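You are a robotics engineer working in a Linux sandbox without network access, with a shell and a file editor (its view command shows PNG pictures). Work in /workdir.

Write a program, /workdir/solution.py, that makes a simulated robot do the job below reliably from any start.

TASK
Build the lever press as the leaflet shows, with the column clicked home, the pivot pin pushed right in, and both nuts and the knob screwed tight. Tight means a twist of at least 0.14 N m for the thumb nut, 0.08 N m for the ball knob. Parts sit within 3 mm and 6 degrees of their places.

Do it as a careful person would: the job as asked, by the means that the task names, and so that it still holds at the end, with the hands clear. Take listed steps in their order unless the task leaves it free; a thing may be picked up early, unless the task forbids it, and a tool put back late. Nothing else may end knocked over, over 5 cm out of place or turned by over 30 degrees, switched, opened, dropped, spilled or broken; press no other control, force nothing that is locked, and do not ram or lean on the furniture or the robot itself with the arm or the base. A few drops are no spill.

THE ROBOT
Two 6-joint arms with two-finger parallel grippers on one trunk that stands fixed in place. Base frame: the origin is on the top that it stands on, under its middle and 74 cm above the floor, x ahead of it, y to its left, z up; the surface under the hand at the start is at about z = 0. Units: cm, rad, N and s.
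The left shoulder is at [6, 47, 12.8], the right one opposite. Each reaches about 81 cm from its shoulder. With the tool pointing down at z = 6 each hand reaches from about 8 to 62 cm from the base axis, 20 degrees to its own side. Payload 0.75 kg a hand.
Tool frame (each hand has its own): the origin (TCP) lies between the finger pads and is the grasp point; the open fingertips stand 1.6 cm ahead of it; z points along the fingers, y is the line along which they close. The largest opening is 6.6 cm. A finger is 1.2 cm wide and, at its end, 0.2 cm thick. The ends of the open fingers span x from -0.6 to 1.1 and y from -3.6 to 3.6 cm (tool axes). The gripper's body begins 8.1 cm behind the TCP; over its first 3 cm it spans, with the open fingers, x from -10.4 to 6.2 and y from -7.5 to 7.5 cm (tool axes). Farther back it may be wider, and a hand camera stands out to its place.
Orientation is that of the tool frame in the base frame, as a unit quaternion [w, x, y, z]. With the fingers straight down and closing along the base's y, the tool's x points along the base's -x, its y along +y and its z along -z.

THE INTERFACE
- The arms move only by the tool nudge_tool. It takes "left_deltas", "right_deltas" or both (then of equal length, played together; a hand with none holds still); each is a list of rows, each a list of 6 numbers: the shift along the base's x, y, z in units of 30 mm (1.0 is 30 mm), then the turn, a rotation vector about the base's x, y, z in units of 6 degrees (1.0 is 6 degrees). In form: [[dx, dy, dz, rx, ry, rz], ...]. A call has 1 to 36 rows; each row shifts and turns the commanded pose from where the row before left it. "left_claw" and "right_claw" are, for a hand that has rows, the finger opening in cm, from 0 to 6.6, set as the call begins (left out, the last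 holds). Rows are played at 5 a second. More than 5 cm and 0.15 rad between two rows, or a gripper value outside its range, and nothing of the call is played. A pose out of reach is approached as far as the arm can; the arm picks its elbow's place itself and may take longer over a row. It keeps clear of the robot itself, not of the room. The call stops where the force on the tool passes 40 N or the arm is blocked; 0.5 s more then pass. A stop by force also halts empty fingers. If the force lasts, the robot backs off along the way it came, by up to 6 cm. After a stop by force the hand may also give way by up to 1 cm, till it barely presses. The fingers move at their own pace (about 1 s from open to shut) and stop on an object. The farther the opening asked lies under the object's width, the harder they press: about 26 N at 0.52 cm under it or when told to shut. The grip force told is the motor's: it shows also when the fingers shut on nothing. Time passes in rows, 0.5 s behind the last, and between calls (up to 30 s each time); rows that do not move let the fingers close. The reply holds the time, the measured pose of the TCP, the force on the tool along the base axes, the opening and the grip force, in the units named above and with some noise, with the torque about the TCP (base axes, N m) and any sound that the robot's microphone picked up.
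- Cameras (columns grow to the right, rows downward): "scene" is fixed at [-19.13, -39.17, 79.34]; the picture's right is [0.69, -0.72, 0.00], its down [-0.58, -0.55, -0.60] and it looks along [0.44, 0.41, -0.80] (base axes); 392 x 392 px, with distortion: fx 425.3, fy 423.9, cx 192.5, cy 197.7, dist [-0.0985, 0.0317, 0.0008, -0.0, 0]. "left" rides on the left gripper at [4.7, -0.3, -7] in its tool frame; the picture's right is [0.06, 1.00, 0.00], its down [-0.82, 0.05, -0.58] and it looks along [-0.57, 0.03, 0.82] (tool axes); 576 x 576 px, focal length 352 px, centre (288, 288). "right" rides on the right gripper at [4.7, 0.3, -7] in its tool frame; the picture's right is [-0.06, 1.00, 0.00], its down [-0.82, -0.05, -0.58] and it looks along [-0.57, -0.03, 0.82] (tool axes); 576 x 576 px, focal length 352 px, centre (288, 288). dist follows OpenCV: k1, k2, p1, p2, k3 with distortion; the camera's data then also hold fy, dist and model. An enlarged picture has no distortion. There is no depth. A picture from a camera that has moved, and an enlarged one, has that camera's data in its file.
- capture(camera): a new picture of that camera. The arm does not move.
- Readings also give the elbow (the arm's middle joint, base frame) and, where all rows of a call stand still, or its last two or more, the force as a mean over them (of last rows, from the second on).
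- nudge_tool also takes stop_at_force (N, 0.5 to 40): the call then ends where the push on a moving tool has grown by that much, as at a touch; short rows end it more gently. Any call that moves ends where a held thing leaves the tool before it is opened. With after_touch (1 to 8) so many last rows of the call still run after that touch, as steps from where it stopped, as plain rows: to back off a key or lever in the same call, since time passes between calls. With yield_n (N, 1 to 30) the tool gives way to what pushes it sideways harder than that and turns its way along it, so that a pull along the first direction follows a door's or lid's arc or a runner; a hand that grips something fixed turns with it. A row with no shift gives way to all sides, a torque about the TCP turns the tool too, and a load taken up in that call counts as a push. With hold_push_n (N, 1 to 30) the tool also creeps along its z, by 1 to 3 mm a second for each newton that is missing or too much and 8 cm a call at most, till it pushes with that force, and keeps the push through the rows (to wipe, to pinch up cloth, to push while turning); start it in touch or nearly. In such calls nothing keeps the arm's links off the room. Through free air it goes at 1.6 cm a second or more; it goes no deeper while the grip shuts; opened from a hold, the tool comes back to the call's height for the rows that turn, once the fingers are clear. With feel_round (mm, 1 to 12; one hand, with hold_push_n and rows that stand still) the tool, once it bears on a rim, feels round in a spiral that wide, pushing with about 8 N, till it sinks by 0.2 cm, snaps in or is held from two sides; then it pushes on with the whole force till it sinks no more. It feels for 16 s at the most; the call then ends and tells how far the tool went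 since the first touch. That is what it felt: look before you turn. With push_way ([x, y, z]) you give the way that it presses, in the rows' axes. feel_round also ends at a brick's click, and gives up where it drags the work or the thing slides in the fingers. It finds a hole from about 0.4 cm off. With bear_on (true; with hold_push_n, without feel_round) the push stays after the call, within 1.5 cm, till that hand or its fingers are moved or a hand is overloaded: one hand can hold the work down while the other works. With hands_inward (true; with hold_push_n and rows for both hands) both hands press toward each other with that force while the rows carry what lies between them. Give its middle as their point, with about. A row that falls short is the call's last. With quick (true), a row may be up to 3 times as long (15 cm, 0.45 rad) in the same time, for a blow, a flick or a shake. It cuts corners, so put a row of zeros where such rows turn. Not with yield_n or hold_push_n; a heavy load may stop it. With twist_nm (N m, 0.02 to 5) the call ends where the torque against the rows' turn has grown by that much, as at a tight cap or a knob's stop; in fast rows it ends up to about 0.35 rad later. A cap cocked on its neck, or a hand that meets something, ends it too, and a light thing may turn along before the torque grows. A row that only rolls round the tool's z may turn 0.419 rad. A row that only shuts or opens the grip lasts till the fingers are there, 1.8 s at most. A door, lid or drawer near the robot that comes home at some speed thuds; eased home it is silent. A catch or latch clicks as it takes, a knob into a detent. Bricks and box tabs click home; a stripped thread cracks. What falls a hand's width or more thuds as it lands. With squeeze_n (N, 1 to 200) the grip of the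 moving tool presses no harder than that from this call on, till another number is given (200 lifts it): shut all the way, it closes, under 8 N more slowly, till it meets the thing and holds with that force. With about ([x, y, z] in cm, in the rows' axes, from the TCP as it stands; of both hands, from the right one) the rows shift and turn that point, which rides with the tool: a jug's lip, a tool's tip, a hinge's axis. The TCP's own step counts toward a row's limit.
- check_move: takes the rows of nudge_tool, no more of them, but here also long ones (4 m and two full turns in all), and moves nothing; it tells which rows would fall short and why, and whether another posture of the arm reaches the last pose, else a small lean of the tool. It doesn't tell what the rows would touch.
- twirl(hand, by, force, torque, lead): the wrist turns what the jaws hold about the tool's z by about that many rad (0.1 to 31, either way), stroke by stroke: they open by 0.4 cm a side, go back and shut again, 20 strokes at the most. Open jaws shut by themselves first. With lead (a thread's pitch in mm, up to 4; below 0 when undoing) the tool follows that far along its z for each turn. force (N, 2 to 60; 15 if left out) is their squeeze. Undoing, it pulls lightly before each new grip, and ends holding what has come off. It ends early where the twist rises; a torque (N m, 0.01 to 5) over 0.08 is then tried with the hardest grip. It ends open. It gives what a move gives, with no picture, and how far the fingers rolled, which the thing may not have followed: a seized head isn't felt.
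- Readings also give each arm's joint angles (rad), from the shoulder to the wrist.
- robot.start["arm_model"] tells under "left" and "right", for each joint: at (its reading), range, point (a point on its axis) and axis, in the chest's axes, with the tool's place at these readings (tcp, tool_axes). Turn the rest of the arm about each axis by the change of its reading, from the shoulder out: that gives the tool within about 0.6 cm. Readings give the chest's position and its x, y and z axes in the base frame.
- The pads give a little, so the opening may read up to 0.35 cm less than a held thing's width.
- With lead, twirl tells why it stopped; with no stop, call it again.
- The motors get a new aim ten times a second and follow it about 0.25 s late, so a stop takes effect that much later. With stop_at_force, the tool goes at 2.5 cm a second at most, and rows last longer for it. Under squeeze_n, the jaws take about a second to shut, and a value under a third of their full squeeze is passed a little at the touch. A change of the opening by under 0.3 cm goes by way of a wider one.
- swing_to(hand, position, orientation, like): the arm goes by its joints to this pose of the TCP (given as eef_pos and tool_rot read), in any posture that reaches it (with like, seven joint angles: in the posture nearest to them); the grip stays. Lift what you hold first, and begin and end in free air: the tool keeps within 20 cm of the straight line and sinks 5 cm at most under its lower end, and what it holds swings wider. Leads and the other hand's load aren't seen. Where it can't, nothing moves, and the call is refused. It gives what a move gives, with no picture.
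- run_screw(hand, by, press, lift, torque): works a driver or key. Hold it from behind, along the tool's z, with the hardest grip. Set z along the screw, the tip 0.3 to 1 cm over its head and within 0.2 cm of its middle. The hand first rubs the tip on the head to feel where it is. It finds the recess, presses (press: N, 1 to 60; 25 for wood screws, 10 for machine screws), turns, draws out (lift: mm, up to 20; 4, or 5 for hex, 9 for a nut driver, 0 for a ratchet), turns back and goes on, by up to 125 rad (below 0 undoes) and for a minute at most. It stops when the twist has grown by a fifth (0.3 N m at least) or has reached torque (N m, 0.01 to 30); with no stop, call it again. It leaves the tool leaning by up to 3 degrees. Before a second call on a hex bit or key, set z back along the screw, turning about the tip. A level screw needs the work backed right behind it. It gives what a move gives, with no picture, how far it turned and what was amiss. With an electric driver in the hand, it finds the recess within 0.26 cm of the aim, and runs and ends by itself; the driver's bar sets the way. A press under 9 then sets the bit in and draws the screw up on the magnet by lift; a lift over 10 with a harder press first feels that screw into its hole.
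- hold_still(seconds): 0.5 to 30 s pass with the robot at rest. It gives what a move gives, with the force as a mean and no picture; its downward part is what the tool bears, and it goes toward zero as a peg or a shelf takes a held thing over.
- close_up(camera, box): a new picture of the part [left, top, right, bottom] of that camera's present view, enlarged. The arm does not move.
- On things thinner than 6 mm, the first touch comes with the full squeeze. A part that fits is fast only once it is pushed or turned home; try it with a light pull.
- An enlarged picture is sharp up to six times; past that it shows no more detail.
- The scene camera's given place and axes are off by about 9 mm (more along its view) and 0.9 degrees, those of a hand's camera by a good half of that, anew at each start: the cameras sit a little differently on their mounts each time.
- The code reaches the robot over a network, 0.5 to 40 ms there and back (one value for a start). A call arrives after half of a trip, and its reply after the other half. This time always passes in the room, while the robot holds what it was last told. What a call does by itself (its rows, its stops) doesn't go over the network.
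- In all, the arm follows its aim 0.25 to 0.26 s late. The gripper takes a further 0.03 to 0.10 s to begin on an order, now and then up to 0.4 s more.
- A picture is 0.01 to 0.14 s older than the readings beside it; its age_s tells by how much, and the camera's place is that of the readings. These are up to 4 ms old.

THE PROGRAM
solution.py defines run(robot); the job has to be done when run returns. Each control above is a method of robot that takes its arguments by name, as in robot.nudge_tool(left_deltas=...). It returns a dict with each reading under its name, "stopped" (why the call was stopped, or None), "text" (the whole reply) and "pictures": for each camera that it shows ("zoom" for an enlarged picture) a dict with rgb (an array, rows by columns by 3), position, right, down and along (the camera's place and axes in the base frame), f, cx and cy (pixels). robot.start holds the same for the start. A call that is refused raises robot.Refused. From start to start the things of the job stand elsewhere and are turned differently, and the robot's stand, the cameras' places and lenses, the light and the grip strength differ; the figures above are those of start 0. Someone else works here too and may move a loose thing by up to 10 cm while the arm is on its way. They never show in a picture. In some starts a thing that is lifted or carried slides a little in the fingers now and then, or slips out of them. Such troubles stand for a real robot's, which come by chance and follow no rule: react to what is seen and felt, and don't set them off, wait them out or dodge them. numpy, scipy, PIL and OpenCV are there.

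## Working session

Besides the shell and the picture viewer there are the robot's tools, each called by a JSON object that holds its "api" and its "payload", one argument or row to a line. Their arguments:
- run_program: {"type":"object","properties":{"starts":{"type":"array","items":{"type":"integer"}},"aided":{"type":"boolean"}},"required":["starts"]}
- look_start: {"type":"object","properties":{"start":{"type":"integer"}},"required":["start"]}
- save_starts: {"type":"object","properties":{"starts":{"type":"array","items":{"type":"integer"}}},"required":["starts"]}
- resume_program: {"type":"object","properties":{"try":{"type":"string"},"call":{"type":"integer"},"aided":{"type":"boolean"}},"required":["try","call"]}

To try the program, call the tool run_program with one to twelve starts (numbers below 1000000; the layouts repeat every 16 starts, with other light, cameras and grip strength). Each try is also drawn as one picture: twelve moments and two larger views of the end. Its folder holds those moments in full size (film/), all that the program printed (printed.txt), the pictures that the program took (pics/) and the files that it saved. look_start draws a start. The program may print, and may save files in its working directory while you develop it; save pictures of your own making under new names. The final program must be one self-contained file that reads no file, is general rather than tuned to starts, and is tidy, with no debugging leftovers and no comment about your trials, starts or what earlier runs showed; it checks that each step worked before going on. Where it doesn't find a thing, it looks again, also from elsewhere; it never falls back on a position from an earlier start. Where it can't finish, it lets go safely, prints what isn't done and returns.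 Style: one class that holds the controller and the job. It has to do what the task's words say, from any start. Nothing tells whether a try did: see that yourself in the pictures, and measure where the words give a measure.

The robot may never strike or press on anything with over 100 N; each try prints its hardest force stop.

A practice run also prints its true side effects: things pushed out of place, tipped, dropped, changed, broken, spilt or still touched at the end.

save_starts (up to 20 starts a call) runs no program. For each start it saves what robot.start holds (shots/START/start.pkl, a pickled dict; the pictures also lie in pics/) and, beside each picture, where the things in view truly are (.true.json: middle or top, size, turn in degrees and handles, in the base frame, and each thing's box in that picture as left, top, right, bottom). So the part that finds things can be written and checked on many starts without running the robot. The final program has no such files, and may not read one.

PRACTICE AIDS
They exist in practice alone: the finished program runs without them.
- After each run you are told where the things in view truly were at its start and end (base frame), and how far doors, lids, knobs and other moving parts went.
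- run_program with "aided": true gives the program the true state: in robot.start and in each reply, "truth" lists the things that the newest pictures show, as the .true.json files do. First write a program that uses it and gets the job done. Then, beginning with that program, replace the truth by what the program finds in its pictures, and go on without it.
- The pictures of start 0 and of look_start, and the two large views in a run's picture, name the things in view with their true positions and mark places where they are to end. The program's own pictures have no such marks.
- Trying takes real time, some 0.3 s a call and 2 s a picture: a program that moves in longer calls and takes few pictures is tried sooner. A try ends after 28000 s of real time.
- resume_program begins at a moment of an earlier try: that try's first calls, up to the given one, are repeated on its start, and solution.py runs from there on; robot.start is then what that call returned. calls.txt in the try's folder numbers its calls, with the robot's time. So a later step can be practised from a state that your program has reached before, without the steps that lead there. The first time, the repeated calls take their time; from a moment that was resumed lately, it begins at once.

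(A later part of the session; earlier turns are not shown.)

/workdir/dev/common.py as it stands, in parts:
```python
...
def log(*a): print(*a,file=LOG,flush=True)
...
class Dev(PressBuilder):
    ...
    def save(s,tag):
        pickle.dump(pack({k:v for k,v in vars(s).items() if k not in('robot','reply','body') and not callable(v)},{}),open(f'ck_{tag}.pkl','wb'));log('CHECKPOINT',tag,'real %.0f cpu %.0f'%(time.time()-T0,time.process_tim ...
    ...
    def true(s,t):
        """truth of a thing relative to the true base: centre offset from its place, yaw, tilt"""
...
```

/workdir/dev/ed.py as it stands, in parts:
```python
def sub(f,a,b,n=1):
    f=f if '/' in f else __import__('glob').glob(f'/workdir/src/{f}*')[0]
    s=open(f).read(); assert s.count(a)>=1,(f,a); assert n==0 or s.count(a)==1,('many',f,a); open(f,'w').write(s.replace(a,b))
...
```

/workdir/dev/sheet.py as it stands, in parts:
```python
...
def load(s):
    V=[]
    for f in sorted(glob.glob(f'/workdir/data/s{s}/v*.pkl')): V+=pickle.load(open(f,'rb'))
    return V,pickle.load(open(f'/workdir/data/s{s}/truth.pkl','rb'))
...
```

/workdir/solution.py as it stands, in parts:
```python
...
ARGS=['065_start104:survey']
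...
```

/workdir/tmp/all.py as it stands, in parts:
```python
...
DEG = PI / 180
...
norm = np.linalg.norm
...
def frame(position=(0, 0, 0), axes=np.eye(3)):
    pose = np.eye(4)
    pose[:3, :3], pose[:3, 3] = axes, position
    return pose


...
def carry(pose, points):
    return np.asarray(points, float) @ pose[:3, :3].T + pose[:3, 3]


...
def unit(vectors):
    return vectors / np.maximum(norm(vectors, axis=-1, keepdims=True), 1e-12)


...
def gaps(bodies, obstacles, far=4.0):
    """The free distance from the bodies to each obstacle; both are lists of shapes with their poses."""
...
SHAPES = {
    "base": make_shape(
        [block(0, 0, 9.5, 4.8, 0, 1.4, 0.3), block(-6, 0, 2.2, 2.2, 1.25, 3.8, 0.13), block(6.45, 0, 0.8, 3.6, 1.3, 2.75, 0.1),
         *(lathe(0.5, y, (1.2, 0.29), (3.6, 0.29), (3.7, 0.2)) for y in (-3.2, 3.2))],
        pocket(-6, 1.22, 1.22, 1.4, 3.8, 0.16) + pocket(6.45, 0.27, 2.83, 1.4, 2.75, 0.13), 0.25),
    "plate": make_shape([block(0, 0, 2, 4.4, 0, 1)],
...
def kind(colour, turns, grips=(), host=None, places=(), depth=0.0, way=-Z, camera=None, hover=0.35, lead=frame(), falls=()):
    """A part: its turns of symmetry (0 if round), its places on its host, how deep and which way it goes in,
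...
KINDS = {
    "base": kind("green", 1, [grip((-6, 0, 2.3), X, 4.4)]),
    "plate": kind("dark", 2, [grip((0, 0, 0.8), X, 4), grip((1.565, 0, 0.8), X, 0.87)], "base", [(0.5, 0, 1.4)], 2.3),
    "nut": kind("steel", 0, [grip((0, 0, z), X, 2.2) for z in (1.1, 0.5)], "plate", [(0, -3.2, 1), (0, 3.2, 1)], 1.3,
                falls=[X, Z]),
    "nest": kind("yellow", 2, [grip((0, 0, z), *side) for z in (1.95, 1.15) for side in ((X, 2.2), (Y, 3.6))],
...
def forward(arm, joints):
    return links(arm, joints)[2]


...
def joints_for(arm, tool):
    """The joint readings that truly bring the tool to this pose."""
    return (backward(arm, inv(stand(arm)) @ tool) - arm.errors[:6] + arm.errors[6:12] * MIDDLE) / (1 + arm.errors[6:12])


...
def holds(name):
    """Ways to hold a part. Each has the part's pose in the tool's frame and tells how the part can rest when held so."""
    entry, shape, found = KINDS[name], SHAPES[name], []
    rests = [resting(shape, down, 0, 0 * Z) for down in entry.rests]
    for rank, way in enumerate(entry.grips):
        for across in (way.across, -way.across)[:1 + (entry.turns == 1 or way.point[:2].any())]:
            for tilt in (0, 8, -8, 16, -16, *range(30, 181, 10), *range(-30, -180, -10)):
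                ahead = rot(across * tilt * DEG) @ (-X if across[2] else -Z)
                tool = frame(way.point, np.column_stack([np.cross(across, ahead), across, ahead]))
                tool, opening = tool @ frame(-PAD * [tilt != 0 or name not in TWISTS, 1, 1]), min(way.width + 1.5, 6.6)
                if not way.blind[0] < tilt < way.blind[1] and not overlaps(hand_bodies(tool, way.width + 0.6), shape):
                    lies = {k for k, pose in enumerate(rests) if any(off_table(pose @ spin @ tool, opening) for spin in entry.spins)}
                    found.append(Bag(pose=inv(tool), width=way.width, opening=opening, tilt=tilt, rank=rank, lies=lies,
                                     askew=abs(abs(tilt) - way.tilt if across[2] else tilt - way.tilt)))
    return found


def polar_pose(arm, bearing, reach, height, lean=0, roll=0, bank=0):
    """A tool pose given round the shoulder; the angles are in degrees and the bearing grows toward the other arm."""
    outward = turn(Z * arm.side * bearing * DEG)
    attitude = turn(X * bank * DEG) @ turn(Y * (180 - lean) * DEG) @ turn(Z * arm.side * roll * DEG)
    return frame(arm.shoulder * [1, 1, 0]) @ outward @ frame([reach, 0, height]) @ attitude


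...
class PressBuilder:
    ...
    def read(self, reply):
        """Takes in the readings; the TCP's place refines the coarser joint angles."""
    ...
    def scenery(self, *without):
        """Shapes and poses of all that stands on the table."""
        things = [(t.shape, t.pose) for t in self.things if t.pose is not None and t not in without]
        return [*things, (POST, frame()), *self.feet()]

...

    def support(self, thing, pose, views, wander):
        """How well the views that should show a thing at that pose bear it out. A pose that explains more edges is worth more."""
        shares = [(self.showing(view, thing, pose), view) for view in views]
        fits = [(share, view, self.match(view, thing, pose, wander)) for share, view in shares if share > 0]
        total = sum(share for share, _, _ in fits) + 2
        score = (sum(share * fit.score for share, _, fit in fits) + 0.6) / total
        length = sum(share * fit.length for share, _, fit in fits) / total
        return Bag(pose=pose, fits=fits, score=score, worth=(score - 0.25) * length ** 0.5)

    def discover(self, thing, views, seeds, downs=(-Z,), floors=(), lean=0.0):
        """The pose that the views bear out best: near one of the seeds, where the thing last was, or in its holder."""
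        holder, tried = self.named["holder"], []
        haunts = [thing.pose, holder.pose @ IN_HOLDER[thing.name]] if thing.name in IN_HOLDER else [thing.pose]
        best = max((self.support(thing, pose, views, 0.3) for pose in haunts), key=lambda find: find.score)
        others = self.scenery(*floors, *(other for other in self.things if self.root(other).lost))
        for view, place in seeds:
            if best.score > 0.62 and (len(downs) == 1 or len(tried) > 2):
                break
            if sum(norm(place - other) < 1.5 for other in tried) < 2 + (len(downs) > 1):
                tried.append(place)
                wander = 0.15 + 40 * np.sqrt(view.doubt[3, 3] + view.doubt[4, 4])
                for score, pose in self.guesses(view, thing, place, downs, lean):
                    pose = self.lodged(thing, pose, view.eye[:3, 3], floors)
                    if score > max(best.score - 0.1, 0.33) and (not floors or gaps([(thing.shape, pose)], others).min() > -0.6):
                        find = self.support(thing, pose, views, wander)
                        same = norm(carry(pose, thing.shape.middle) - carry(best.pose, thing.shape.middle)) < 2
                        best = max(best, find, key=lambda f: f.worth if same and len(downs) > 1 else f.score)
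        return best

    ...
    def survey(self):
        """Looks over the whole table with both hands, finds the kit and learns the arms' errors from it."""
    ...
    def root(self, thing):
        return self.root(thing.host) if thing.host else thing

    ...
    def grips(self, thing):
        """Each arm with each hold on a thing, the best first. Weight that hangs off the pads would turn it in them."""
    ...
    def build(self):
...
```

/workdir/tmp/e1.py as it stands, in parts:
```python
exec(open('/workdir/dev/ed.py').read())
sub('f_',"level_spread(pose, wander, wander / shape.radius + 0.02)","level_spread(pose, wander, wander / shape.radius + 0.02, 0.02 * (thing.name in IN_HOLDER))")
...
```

```bash
cd /workdir && sed -n 1,48p src/g_plan.py; cat dev/ft.py; cat dev/common.py; cat dev/full.py; cat dev/off.py
```

```text
    # ------------------------------------------------------------ choosing grips

    def grips(self, thing):
        """Each arm with each hold on a thing, the best first. Weight that hangs off the pads would turn it in them."""
        found, weight = [], thing.shape.core.mean(0)
        for hold in holds(thing.name):
            overhang = abs(np.cross(carry(hold.pose, weight) - PAD, hold.pose[:3, :3] @ thing.pose[2, :3])[1])
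            cost = 0.7 * hold.rank + 0.04 * hold.askew + 0.6 * overhang + 0.7 * thing.tried.count((hold.rank, hold.tilt))
            found += [Bag(arm=arm, hold=hold, cost=cost, turns=[]) for arm in self.arms]
        return sorted(found, key=lambda grip: grip.cost)

    def sidestep(self, thing, pose):
        """The shift that draws a thing away from an arm's shoulder, close to which it can't be lifted straight."""
        offsets = np.vstack([carry(pose, thing.shape.skin) - arm.shoulder for arm in self.arms]) * [1, 1, 0]
        nearest = offsets[np.argmin(norm(offsets, axis=1))]
        return unit(nearest) * np.clip(13 - norm(nearest), 0, 2.5)

    def stance(self, arm, thing, hold, pose, retreat=None, camera=None, banks=(0,)):
        """The best of the like turns in which a thing at that pose can be held, with room to come and go."""
        options, obstacles = [], self.scenery(thing)
        retreat = 3 * Z + self.sidestep(thing, pose) if retreat is None else retreat
        for spin, bank in [(spin, bank) for spin in thing.kind.spins for bank in banks]:
            tool = pose @ spin @ inv(hold.pose) @ pivot(X * bank)
            if tool[2, 2] < 0.1 and off_table(tool, hold.opening):
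                tools = [tool, frame(retreat) @ tool, frame(retreat + 2 * Z) @ tool, tool @ frame(-4 * Z)]
                joints = np.array([joints_for(arm, each) for each in tools])
                if in_range(joints):
                    aside = 0 if camera is None else 2 * (1 - tool[:3, 0] @ camera)
                    options.append(Bag(cost=strain(joints) + 0.03 * joints[0, 5] ** 2 + aside + 3 * abs(tool[2, 1]),
                                       pose=tool @ hold.pose, tools=tools))
        best = Bag(cost=np.inf)
        for option in sorted(options, key=lambda o: o.cost):
            if option.cost >= best.cost:
                break
            hands = [hand_bodies(tool, hold.opening - 0.1) for tool in option.tools]
            fingers = gaps([body for hand in hands for body in hand[:2]], obstacles).min()
            palm = gaps([body for hand in hands for body in hand[2:]], obstacles + [(TABLE, frame())]).min()
            option.cost += max(1.2 - fingers, 0) * 2 + max(2 - palm, 0) * 2
            if fingers > 0 and palm > 0.5 and option.cost < best.cost:
                if gaps(hands[0], self.feet(), 10.0).min() < 9:
                    option.cost += self.squeeze(arm, option.tools, hold.opening)
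                best = option if option.cost < best.cost else best
        return best

    def squeeze(self, arm, tools, opening):
        """The cost of tool poses so near the arm's foot that the robot barely allows them, or not at all."""
        if not arm.load and abs(arm.claw - opening) > 0.3:
def run(robot):
    b=Dev(robot,*ARGS[0].split(':'));globals()['CAP']=9000
    for name in ARGS[1:]:
        t=b.named[name];old=t.pose;a=min(b.arms,key=lambda a:norm(a.shoulder-old[:3,3]));foot=b.feet()[b.arms.index(a)]
        keep={u:u.pose for u in b.parts if u is not t and norm((u.pose[:3,3]-a.shoulder)[:2])<24}
        for u in keep: u.pose=UNSEEN
        for ang in range(-20,146,15):
            for r in np.arange(9,25,.1):
                P=resting(t.shape,-Z,heading(old),foot[1][:3,3]+r*np.array([np.cos(ang*DEG),a.side*np.sin(ang*DEG),0]))
                if gaps([(t.shape,P)],[foot])[0]>-.1: break
            t.pose=P;n=b.robot.n
            try: p=b.plan(t);res=(p.hold.rank,p.hold.tilt,round(p.cost,1),round(p.hold.opening-p.hold.width,1))
            except Setback: res='NONE'
            log('RES',name,ang,round(r,1),res,b.robot.n-n)
        t.pose=old
        for u in keep: u.pose=keep[u]
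import pickle,time,traceback,sys
np.set_printoptions(precision=2,suppress=True,linewidth=200)
T0=time.time()
LOG=open('log.txt','w')
def log(*a): print(*a,file=LOG,flush=True)
CAP=1900
class Capped(Exception): pass
class Spy:
    def __init__(s,r): s.r=r;s.start=r.start;s.Refused=r.Refused;s.n=s.count=0;s.truth={};s.seen={};s.rel={}
    def watch(s,t):
        n=NAMES[t['name']]
        if n=='nut': return
        L=s.seen.setdefault(n,[]);c=np.array(t['centre']);k=min(L,key=lambda k:norm(k[0]-c),default=None)
        held=any(a.load and a.load.name==n and norm(a.tool[:3,3]-c)<60 for a in s.b.arms)
        if k is None or n=='nut' and len(L)<2 and norm(k[0]-c)>1: return L.append([c,s.n,held,t['yaw']])
        if norm(k[0]-c)>.7 and not held and not k[2]: log('  MOVED',n,f'#{k[1]}..{s.n}',k[0],k[3],'->',c,t['yaw'],'tilt',t['tilt'],'tools',*[a.tool[:3,3].round() for a in s.b.arms])
        k[:]=c,s.n,held,t['yaw']
    def held(s,r):
        for a in s.b.arms:
            L=[t for t in r.get('truth') or [] if a.load and NAMES.get(t['name'])==a.load.name]
            if not a.load: s.rel.pop(a.name,0)
            if not L or a.name+'_joint angles' not in r: continue
            T=tool_at(a,np.delete(r[a.name+'_joint angles'],2));t=min(L,key=lambda t:norm(T[:3,3]-t['centre']));rel=carry(inv(T),t['centre']);old=s.rel.get(a.name)
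            if old is not None and norm(rel-old)>.7 and not a.exit.any(): log('  SLIP',a.load.name,f'#{s.n}',rel-old,'tool',T[:3,3].round(),'at',t['centre'],'tilt',t['tilt'],'w',r[a.name+'_width'])
            s.rel[a.name]=rel
    def __getattr__(s,name):
        def call(**k):
            s.count+=1
            if s.count>CAP or time.time()-T0>3300: log('   CAPPED');print('CAPPED');raise Capped
            r=getattr(s.r,name)(**k);s.n+=1;s.held(r)
            for t in r.get('truth') or []:
                if t['name'] in NAMES: s.watch(t)
            for t in r.get('truth') or []:
                if t['name'] in NAMES: s.truth[NAMES[t['name']]]=[u for u in r['truth'] if u['name']==t['name']]
            extra=[l for l in r.get('text','').split('\n') if l.strip() and ('short' in l or 'reach' in l or not l.startswith(('left','right','t:','chest','truth','stops so far')))]
            if name=='check_move' and 'fall short' in r['text'] and 'other arm' not in r['text']: log('   CHECK',r['text'][:140].replace('\n',' | '))
            if name not in('capture','close_up','check_move'):
                h=k.get('hand') or ('left' if 'left_deltas' in k else 'right')
                log(f'   #{s.n} {name} {h[0]} t={r["t"]:.0f}',{a:(len(b) if 'deltas' in a else b) for a,b in k.items() if a not in('hand','position','orientation','like') and 'claw' not in a},np.array(r[h+'_eef_pos']),'F',np.array(r[h+'_wrist_force']),'w',r[h+'_width'],round(r[h+'_gripper_force']),*(['Tz',r[h+'_ft_torque'][2]] if 'twist_nm' in k else []),' | '.join(extra).replace('; the commanded pose is now the measured one',''))
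            return r
        return call
def pack(o,memo):
    if id(o) in memo: return memo[id(o)]
    if isinstance(o,Bag):
        for n in KINDS:
            if o is KINDS[n]: return ('@kind',n)
            if o is SHAPES[n]: return ('@shape',n)
        d=memo[id(o)]={'@bag':1};d.update({k:pack(v,memo) for k,v in vars(o).items()});return d
    if isinstance(o,list): return [pack(v,memo) for v in o]
    if isinstance(o,dict): return {k:pack(v,memo) for k,v in o.items()}
    return o
def unpack(o,memo):
    if id(o) in memo: return memo[id(o)]
    if isinstance(o,tuple) and len(o)==2 and isinstance(o[0],str) and o[0] in('@kind','@shape'): return (KINDS if o[0]=='@kind' else SHAPES)[o[1]]
    if isinstance(o,dict) and '@bag' in o:
        b=memo[id(o)]=Bag();vars(b).update({k:unpack(v,memo) for k,v in o.items() if k!='@bag'});return b
    if isinstance(o,list): return [unpack(v,memo) for v in o]
    if isinstance(o,dict): return {k:unpack(v,memo) for k,v in o.items()}
    return o
class Dev(PressBuilder):
    def __init__(s,r,run=None,tag=None):
        import glob
        if run is None: super().__init__(Spy(r));pickle.dump(dict(r.start),open('start.pkl','wb'))
        else:
            super().__init__(Bag(start=pickle.load(open('/workdir/shots/0/start.pkl','rb'))));s.robot=Spy(r);d=glob.glob(f'/workdir/runs/{run}*')[0];s.restore(f'{d}/ck_{tag}.pkl')
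            s.robot.n=int([l for l in open(d+'/log.txt') if l.startswith(f'CHECKPOINT {tag} ')][-1].split()[-1])
        s.robot.b=s
    def look(s,arm):
        v=super().look(arm)
        with open('looks.pkl','ab') as f: pickle.dump(dict(n=s.robot.n,h=arm.name,st={k:x for k,x in s.reply.items() if k not in('pictures','text','truth')},truth=[t for L in s.robot.truth.values() for t in L]),f)
        return v
    def note(s,view,thing=None,fit=None,*rest):
        if isinstance(view,str): return log('  ',view,*[x for x in(thing,fit,*rest) if x is not None])
        a=view.arm;held=a.load is thing
        ref=inv(a.mount)@a.hold if held else inv(view.eye)@rest[0] if rest else inv(view.eye)@thing.pose if thing.pose is not None else fit.pose
        d=twist_of(inv(ref)@fit.pose)
        log(f'  fit#{s.robot.n}',thing.name,'held' if held else '','%.2f len %.0f'%(fit.score,fit.length),d[:3],d[3:]/DEG)
        view.im=draw(view,thing.shape,fit.pose,s.screens(view,thing),getattr(view,'im',None),1,(0,255,255) if held else (255,0,255))
        view.n=getattr(view,'n',s.robot.n);im=view.im.copy();cv2.putText(im,str(view.n),(5,25),0,.8,(255,0,0),2)
        cv2.imwrite(f'v{view.n:04d}.jpg',im[...,::-1])
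    def adopt(s,t,f):
        super().adopt(t,f);c=carry(t.pose,t.shape.middle)
        for k in sorted(s.robot.truth.get(t.name,[]),key=lambda k:norm(k['centre']-c))[:1]: log('   found truly',k['centre'],'yaw',k['yaw'],'tilt',k['tilt'],'believed tilt %.0f'%(np.arccos(np.clip(t.pose[2,2],-1,1))/DEG))
    def drop(s,arm,rng):
        h=rng.uniform(0,12);a=rng.uniform(0,2*PI);s.rise(arm,h);t=arm.load
        p=[np.clip(j,LOWEST,HIGHEST) for j in straight_line(arm,arm.tool,frame([3*np.cos(a),3*np.sin(a),2])@arm.tool@turn(rng.normal(0,.15,3)),1.0)]
        arm.claw=6.6;s.drive(arm,p+p[-1:]*6,free=False);log('   DROP',t.name,arm.tool[:3,3]);raise Setback('test drop')
    def save(s,tag):
        pickle.dump(pack({k:v for k,v in vars(s).items() if k not in('robot','reply','body') and not callable(v)},{}),open(f'ck_{tag}.pkl','wb'));log('CHECKPOINT',tag,'real %.0f cpu %.0f'%(time.time()-T0,time.process_time()),s.robot.n)
    def restore(s,path):
        lens=[a.lens for a in s.arms];seats=[t.seat for t in s.things];vars(s).update(unpack(pickle.load(open(path,'rb')),{}))
        for t,q in zip(s.things,seats): t.seat=q;t.stops=getattr(t,'stops',[])
        for a,l in zip(s.arms,lens): a.lens=l
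    def tell(s,*names):
        for n in names:
            for t in s.robot.truth.get(n,[]): log('  TRUTH',n,*[v for k,v in t.items() if k not in('name','size')])
    def true(s,t):
        """truth of a thing relative to the true base: centre offset from its place, yaw, tilt"""
        L=s.robot.truth.get(t.name);B=s.robot.truth.get('base')
        if not L or not B: return ''
        B=B[0];G=frame([*B['centre'][:2],0],rot(Z*B['yaw']*DEG));P=frame();u=t
        while u.kind.host: P=u.seat@P;u=s.named[u.kind.host]
        want=carry(P,t.shape.middle);k=min(L,key=lambda k:norm(carry(inv(G),k['centre'])-want))
        return f"TRUE {carry(inv(G),k['centre'])-want} yaw {wrap(k['yaw']-B['yaw'],360):.0f} tilt {k['tilt']} z {k['foot_top_z']} base {B['centre'][:2]} {B['yaw']:.0f} {B['tilt']}"
def run(robot):
    if not ARGS: b=Dev(robot);b.survey();b.save('survey')
    else: b=Dev(robot,*ARGS[0].split(':'))
    try: b.build()
    except Exception: log(traceback.format_exc());print('CRASH')
    b.save('end')
import os,sys,glob,pickle,time
os.environ['OMP_NUM_THREADS']=os.environ['OPENBLAS_NUM_THREADS']='1'
sys.path.insert(0,'/workdir/dev')
from sheet import sheet,gam,dec
SRC=''.join(open(f).read() for f in sorted(glob.glob('/workdir/src/*.py')))+'\n'+open('/workdir/dev/tr.py').read()
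open('/workdir/tmp/all.py','w').write(SRC);exec(compile(SRC,'/workdir/tmp/all.py','exec'))
np.set_printoptions(precision=2,suppress=True,linewidth=200)
def offline(s):
    D=pickle.load(open(f'/workdir/data/sv/{s}.pkl','rb'))
    R=Bag(start=pickle.load(open(f'/workdir/shots/{s%16}/start.pkl','rb')));b=PressBuilder(R);V=[]
    for d in D:
        R.capture=lambda camera:dict(text='',pictures={camera:dec(d['pic'])})
        b.read(d['st']);V.append(b.look(b.arms[d['h']=='right']))
    return b,V,all_truth(D)
def err(t,T,G):
    e=min((twist_of(inv(p)@G@t.pose) for n,p in T if n==t.name),key=lambda e:norm(e[:2]),default=np.full(6,np.nan))
    return norm(e[:2]),wrap(e[5],2*PI/t.kind.turns)/DEG if t.kind.turns else 0
def solved(s):
    b,V,T=offline(s);it=iter(V);b.look=lambda a:next(it);b.drive=b.aim_at=lambda *a,**k:None;b.survey();return b,V,T
def ck(run,tag):
    import __main__;cwd=os.getcwd();os.chdir('/workdir/tmp');exec(open('/workdir/dev/common.py').read(),vars(__main__));os.chdir(cwd)
    b=__main__.Dev(Bag(start=None,Refused=KeyError),run,tag);b.allowed=b.set_claw=lambda *a,**k:True;return b
def looks(run):
    import json
    d=glob.glob(f'/workdir/runs/{run}*')[0];L=[]
    with open(d+'/looks.pkl','rb') as f:
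        while True:
            try: L.append(pickle.load(f))
            except EOFError: break
    F=sorted((f for f in glob.glob(d+'/pics/*.png') if not os.path.basename(f).startswith('000')),key=lambda f:int(os.path.basename(f).split('_')[0]))
    for l,f in zip(L,F): l['f']=f;assert l['h'] in f
    return d,L
def relook(b,l):
    import json
    p=json.load(open(l['f'][:-3]+'json'));p['rgb']=cv2.imread(l['f'])[...,::-1].copy();old=b.robot
    b.robot=Bag(capture=lambda camera:dict(text='',pictures={camera:p}));b.read(l['st']);v=PressBuilder.look(b,b.arms[l['h']=='right']);b.robot=old;v.n=l['n'];return v
def resurvey(run,note=None):
    d,L=looks(run);b=PressBuilder(Bag(start=pickle.load(open(d+'/start.pkl','rb')),Refused=KeyError));it=iter(L);V=[]
    def look(a): V.append(relook(b,next(it)));return V[-1]
    b.look=look;b.drive=b.aim_at=lambda *a,**k:None;b.allowed=b.set_claw=lambda *a,**k:True
    if note: b.note=note
    b.survey();return b,V,all_truth(L[:len(V)]+[b.robot.start])
```

```bash
cd /workdir && cat dev/gd.py dev/tr.py | head -70; cat > tmp/q.py <<'E'
import json,glob,numpy as np,pickle
for s in range(16):
    st=pickle.load(open(f'shots/{s}/start.pkl','rb'))
    sh=[np.add(st['arm_model'][n]['point'][1],st['chest position']) for n in('left','right')]
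    T={}
    for f in glob.glob(f'shots/{s}/pics/*.true.json'):
        J=json.load(open(f));J=J if isinstance(J,list) else J.get('things',J)
        for t in J:
            if 'centre' in t: T[(t['name'],tuple(np.round(t['centre'][:2])))]=t
    L=sorted((round(min(np.linalg.norm((np.array(t['centre'])-x)[:2]) for x in sh),1),t['name']) for t in T.values())
    print(s,sh[0].round(1),L[:3])
E
python3 tmp/q.py
```

```text
def run(robot):
    import re
    b=Dev(robot,*ARGS[0].split(':'));a=b.arms[0]
    def least(bear,h,lean,roll,bank=0):
        P=lambda r,h:polar_pose(a,bear,r,h,lean,roll,bank)@frame([-.4,0,-1.6])
        J=[backward(a,P(r,z)) for r,z in((19,24),(19,10),(19,h),(16,h),(14,h),(12,h),(10,h),(7,h))]
        if not in_range(J[-3]) or not off_table(P(12,h),a.opening): return ' -- '
        path=joint_line(a.goal,np.clip(J[0],LOWEST,HIGHEST),5)+J[1:];poses=[a.aim]+[forward(a,j) for j in path]
        t=robot.check_move(left_deltas=[row_between(*x).tolist() for x in zip(poses,poses[1:])])['text']
        m=re.search(r'\(row (\d+): ([^;]*); short by ([\d.]+)',t)
        if not m: return 'free'
        k=int(m.group(1))-len(path)-1
        return '%4.1f%s'%((19,19,19,16,14,12,10,7)[k]+float(m.group(3)),'' if 'body' in m.group(2) else '*') if k>-6 else 'early'
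    for w in .3,2.9,3.7,6.4:
        b.set_claw(a,w)
        for roll in 0,45,90,165: log('RES w',w,'roll',roll,[least(45,.3,l,roll) for l in(0,-15,-30,-40,-50,-60,-70)])
        if w==3.7:
            for h in 1.5,3,5,7,10: log('RES h',h,[least(45,h,l,0) for l in(0,-15,-30,-40,-50,-60,-70)])
            log('RES bear',[least(x,.3,-40,0) for x in range(-20,160,15)])
# truth helpers; exec'd into a namespace that has the src modules
NAMES={'leaflet':'leaflet','press base':'base','die plate':'plate','thumb nut':'nut','brass nest':'nest','square column':'column','press head':'head','guide bush':'bush','return spring':'spring','steel ram':'ram','finger guard':'guard','wooden holder':'holder','red lever':'lever','pivot pin':'pin','ball knob':'knob'}
def true_pose(t):
    n=NAMES[t['name']];R=rot(Z*t['yaw']*DEG);c=np.array(t['centre'],float)
    if n=='leaflet': return frame([c[0],c[1],0],R@rot(Z*PI/2))
    if n=='pin': c[2]=.866 if c[2]<1 else c[2]
    else: c[2]=SHAPES[n].middle[2]+t['foot_top_z'][0]
    return frame(c-R@SHAPES[n].middle,R)
def all_truth(D):
    T={}
    for d in D:
        for t in d['truth']:
            if t['name'] in NAMES: T[t['name'],tuple(np.round(np.array(t['centre'][:2])/1.)) if 'nut' in t['name'] else 0]=(NAMES[t['name']],true_pose(t))
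    return list(T.values())
def campose(p): return frame(p['position'],rot(rotvec(np.column_stack([p['right'],p['down'],p['along']]))))
def draw(view,shape,pose,screens=(),im=None,k=1,col=(255,0,255)):
    if im is None: im=cv2.resize((255*(view.rgb/255.)**.7).astype(np.uint8),None,fx=k,fy=k,interpolation=cv2.INTER_CUBIC)
    l=outline(view,shape,pose,screens)
    for u in project(view,carry(pose,l.points)): cv2.circle(im,tuple((((u+.5)*k-.5)*16).astype(int).tolist()),16,col,-1,cv2.LINE_AA,4)
    return im

def wrap(angle, period=2 * PI):
    return (angle + period / 2) % period - period / 2
0 [ 6.  47.  12.8] [(np.float64(15.2), 'die plate'), (np.float64(15.6), 'thumb nut'), (np.float64(17.3), 'ball knob')]
1 [ 6.  47.  12.8] [(np.float64(12.7), 'ball knob'), (np.float64(18.3), 'die plate'), (np.float64(20.2), 'pivot pin')]
2 [ 6.  47.  12.8] [(np.float64(15.6), 'ball knob'), (np.float64(22.5), 'guide bush'), (np.float64(22.5), 'pivot pin')]
3 [ 6.  47.  12.8] [(np.float64(15.1), 'ball knob'), (np.float64(18.5), 'guide bush'), (np.float64(22.8), 'press head')]
4 [ 6.  47.  12.8] [(np.float64(18.7), 'ball knob'), (np.float64(21.7), 'press head'), (np.float64(23.0), 'thumb nut')]
5 [ 6.  47.  12.8] [(np.float64(15.4), 'ball knob'), (np.float64(16.0), 'thumb nut'), (np.float64(16.1), 'return spring')]
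6 [ 6.  47.  12.8] [(np.float64(17.4), 'ball knob'), (np.float64(18.9), 'brass nest'), (np.float64(19.8), 'die plate')]
7 [ 6.  47.  12.8] [(np.float64(16.8), 'thumb nut'), (np.float64(24.0), 'pivot pin'), (np.float64(27.6), 'thumb nut')]
8 [ 6.  47.  12.8] [(np.float64(11.8), 'thumb nut'), (np.float64(17.0), 'pivot pin'), (np.float64(17.4), 'thumb nut')]
9 [ 6.  47.  12.8] [(np.float64(13.4), 'ball knob'), (np.float64(14.3), 'thumb nut'), (np.float64(21.0), 'return spring')]
10 [ 6.  47.  12.8] [(np.float64(14.9), 'thumb nut'), (np.float64(19.9), 'thumb nut'), (np.float64(22.9), 'ball knob')]
11 [ 6.  47.  12.8] [(np.float64(14.8), 'ball knob'), (np.float64(20.1), 'thumb nut'), (np.float64(21.9), 'pivot pin')]
12 [ 6.  47.  12.8] [(np.float64(19.6), 'pivot pin'), (np.float64(21.2), 'thumb nut'), (np.float64(22.7), 'ball knob')]
13 [ 6.  47.  12.8] [(np.float64(15.7), 'thumb nut'), (np.float64(22.5), 'guide bush'), (np.float64(22.8), 'return spring')]
14 [ 6.  47.  12.8] [(np.float64(13.2), 'pivot pin'), (np.float64(13.8), 'press head'), (np.float64(16.3), 'ball knob')]
15 [ 6.  47.  12.8] [(np.float64(17.0), 'ball knob'), (np.float64(21.9), 'pivot pin'), (np.float64(24.5), 'thumb nut')]
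```

```bash
cd /workdir && cp -r src tmp/src_067 && cat dev/ed.py && python3 - <<'E'
exec(open('/workdir/dev/ed.py').read())
sub('d_','''    """Ways to hold a part. Each has the part's pose in the tool's frame and tells how the part can rest when held so."""
    entry, shape, found = KINDS[name], SHAPES[name], []
''','''    """Ways to hold a part. Each has the part's pose in the tool's frame and tells how the part can rest when held so.
    The last resort is a slanting pinch that stops short, for a part that lies where the hand can't quite get."""
    entry, shape, found = KINDS[name], SHAPES[name], []
    styles = [(tilt, 0) for tilt in (0, 8, -8, 16, -16, *range(30, 181, 10), *range(-30, -180, -10))]
    styles += [(tilt, short) for tilt in (30, -30, 40, -40) for short in (0.35, 0.65)]
''')
sub('d_','''            for tilt in (0, 8, -8, 16, -16, *range(30, 181, 10), *range(-30, -180, -10)):
''','''            for tilt, short in styles:
''')
sub('d_','''tool = frame(way.point, np.column_stack(''','''tool = frame(way.point - short * unit(ahead * [1, 1, 0]), np.column_stack(''')
sub('d_','''tilt=tilt, rank=rank, lies=lies,
                                     askew''','''tilt=tilt, rank=rank + 16 * short,
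                                     lies=lies, askew''')
sub('f_','''        others = self.scenery(*floors, *(other for other in self.things if self.root(other).lost))
        for view, place in seeds:''','''        for view, place in seeds:''')
sub('f_','''and (not floors or gaps([(thing.shape, pose)], others).min() > -0.6):''','''and self.vacant(thing, pose, floors):''')
sub('f_','''    def support(self, thing, pose, views, wander):''','''    def vacant(self, thing, pose, floors):
        """Whether a thing could be at that pose: not where its twin is, nor, once the floors are known, within something else."""
        lost = [other for other in self.things if self.root(other).lost]
        if any(twin.name == thing.name and twin not in lost and norm((twin.pose - pose)[:3, 3]) < 1.6 for twin in self.things):
            return False
        return not floors or gaps([(thing.shape, pose)], self.scenery(*floors, *lost)).min() > -0.6

    def support(self, thing, pose, views, wander):''')
E
cat > dev/nf.py <<'E'
class Enough(Exception): pass
def run(robot):
    if not ARGS: b=Dev(robot);b.survey();b.save('survey')
    else: b=Dev(robot,*ARGS[0].split(':'))
    R=lambda t:min(norm((carry(t.pose,t.kind.grips[0].point)-a.shoulder)[:2]) for a in b.arms)
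    t=min(b.parts,key=R);a=min(b.arms,key=lambda a:norm(a.shoulder-t.pose[:3,3]));o=unit((t.pose[:3,3]-a.shoulder)*[1,1,0])
    T=polar_pose(a,a.side*np.arctan2(o[1],o[0])/DEG,12.5,1.5,-40);e=(forward(a,joints_for(a,T))-T)[:3,3]
    log('RES',t.name,round(R(t),1),'nominal - true: out %.2f up %.2f'%(e@o,e[2]))
    for u in b.things: u.done=u is not t
    def enter(*a): raise Enough
    put=b.put_down
    def put_down(*a): put(*a);raise Enough
    b.enter,b.put_down=enter,put_down
    try: b.build()
    except Enough: log('RES OK',b.robot.n)
    except Exception: log(traceback.format_exc());print('CRASH')
E
python3 build.py nf; cat dev/s.sh dev/l.sh
```

```text
def sub(f,a,b,n=1):
    f=f if '/' in f else __import__('glob').glob(f'/workdir/src/{f}*')[0]
    s=open(f).read(); assert s.count(a)>=1,(f,a); assert n==0 or s.count(a)==1,('many',f,a); open(f,'w').write(s.replace(a,b))
def meth(f,name,new):
    """replace a whole method/function"""
    import re
    f=__import__('glob').glob(f'/workdir/src/{f}*')[0];s=open(f).read()
    m=re.search(r'^( *)def '+name+r'\(.*\n(?:(?:\1 +.*)?\n)*',s,re.M);assert m,name
    old=m.group(0);tail=old[len(old.rstrip('\n')):]
    open(f,'w').write(s[:m.start()]+(new.strip('\n')+tail if new else '')+s[m.end():])
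#!/bin/bash
for r in "$@"; do echo "## $(basename /workdir/runs/$r*)"; /workdir/dev/l.sh $r "CHECKPOINT survey" | grep -E "${G:-MOVED|SLIP|SETBACK|SLID|found|slid|stopped|thud|crack|Error|CHECKPOINT end|refused}" | cut -c1-${W:-190} | head -${N:-30}; done
#!/bin/bash
/workdir/dev/lg.sh "$@" | grep -v "^ #.* [0-9]* $" | grep -v "MOVED nut.* 3.1\]" | sed 's/base \[[^]]*\] [-0-9]* //g'
```

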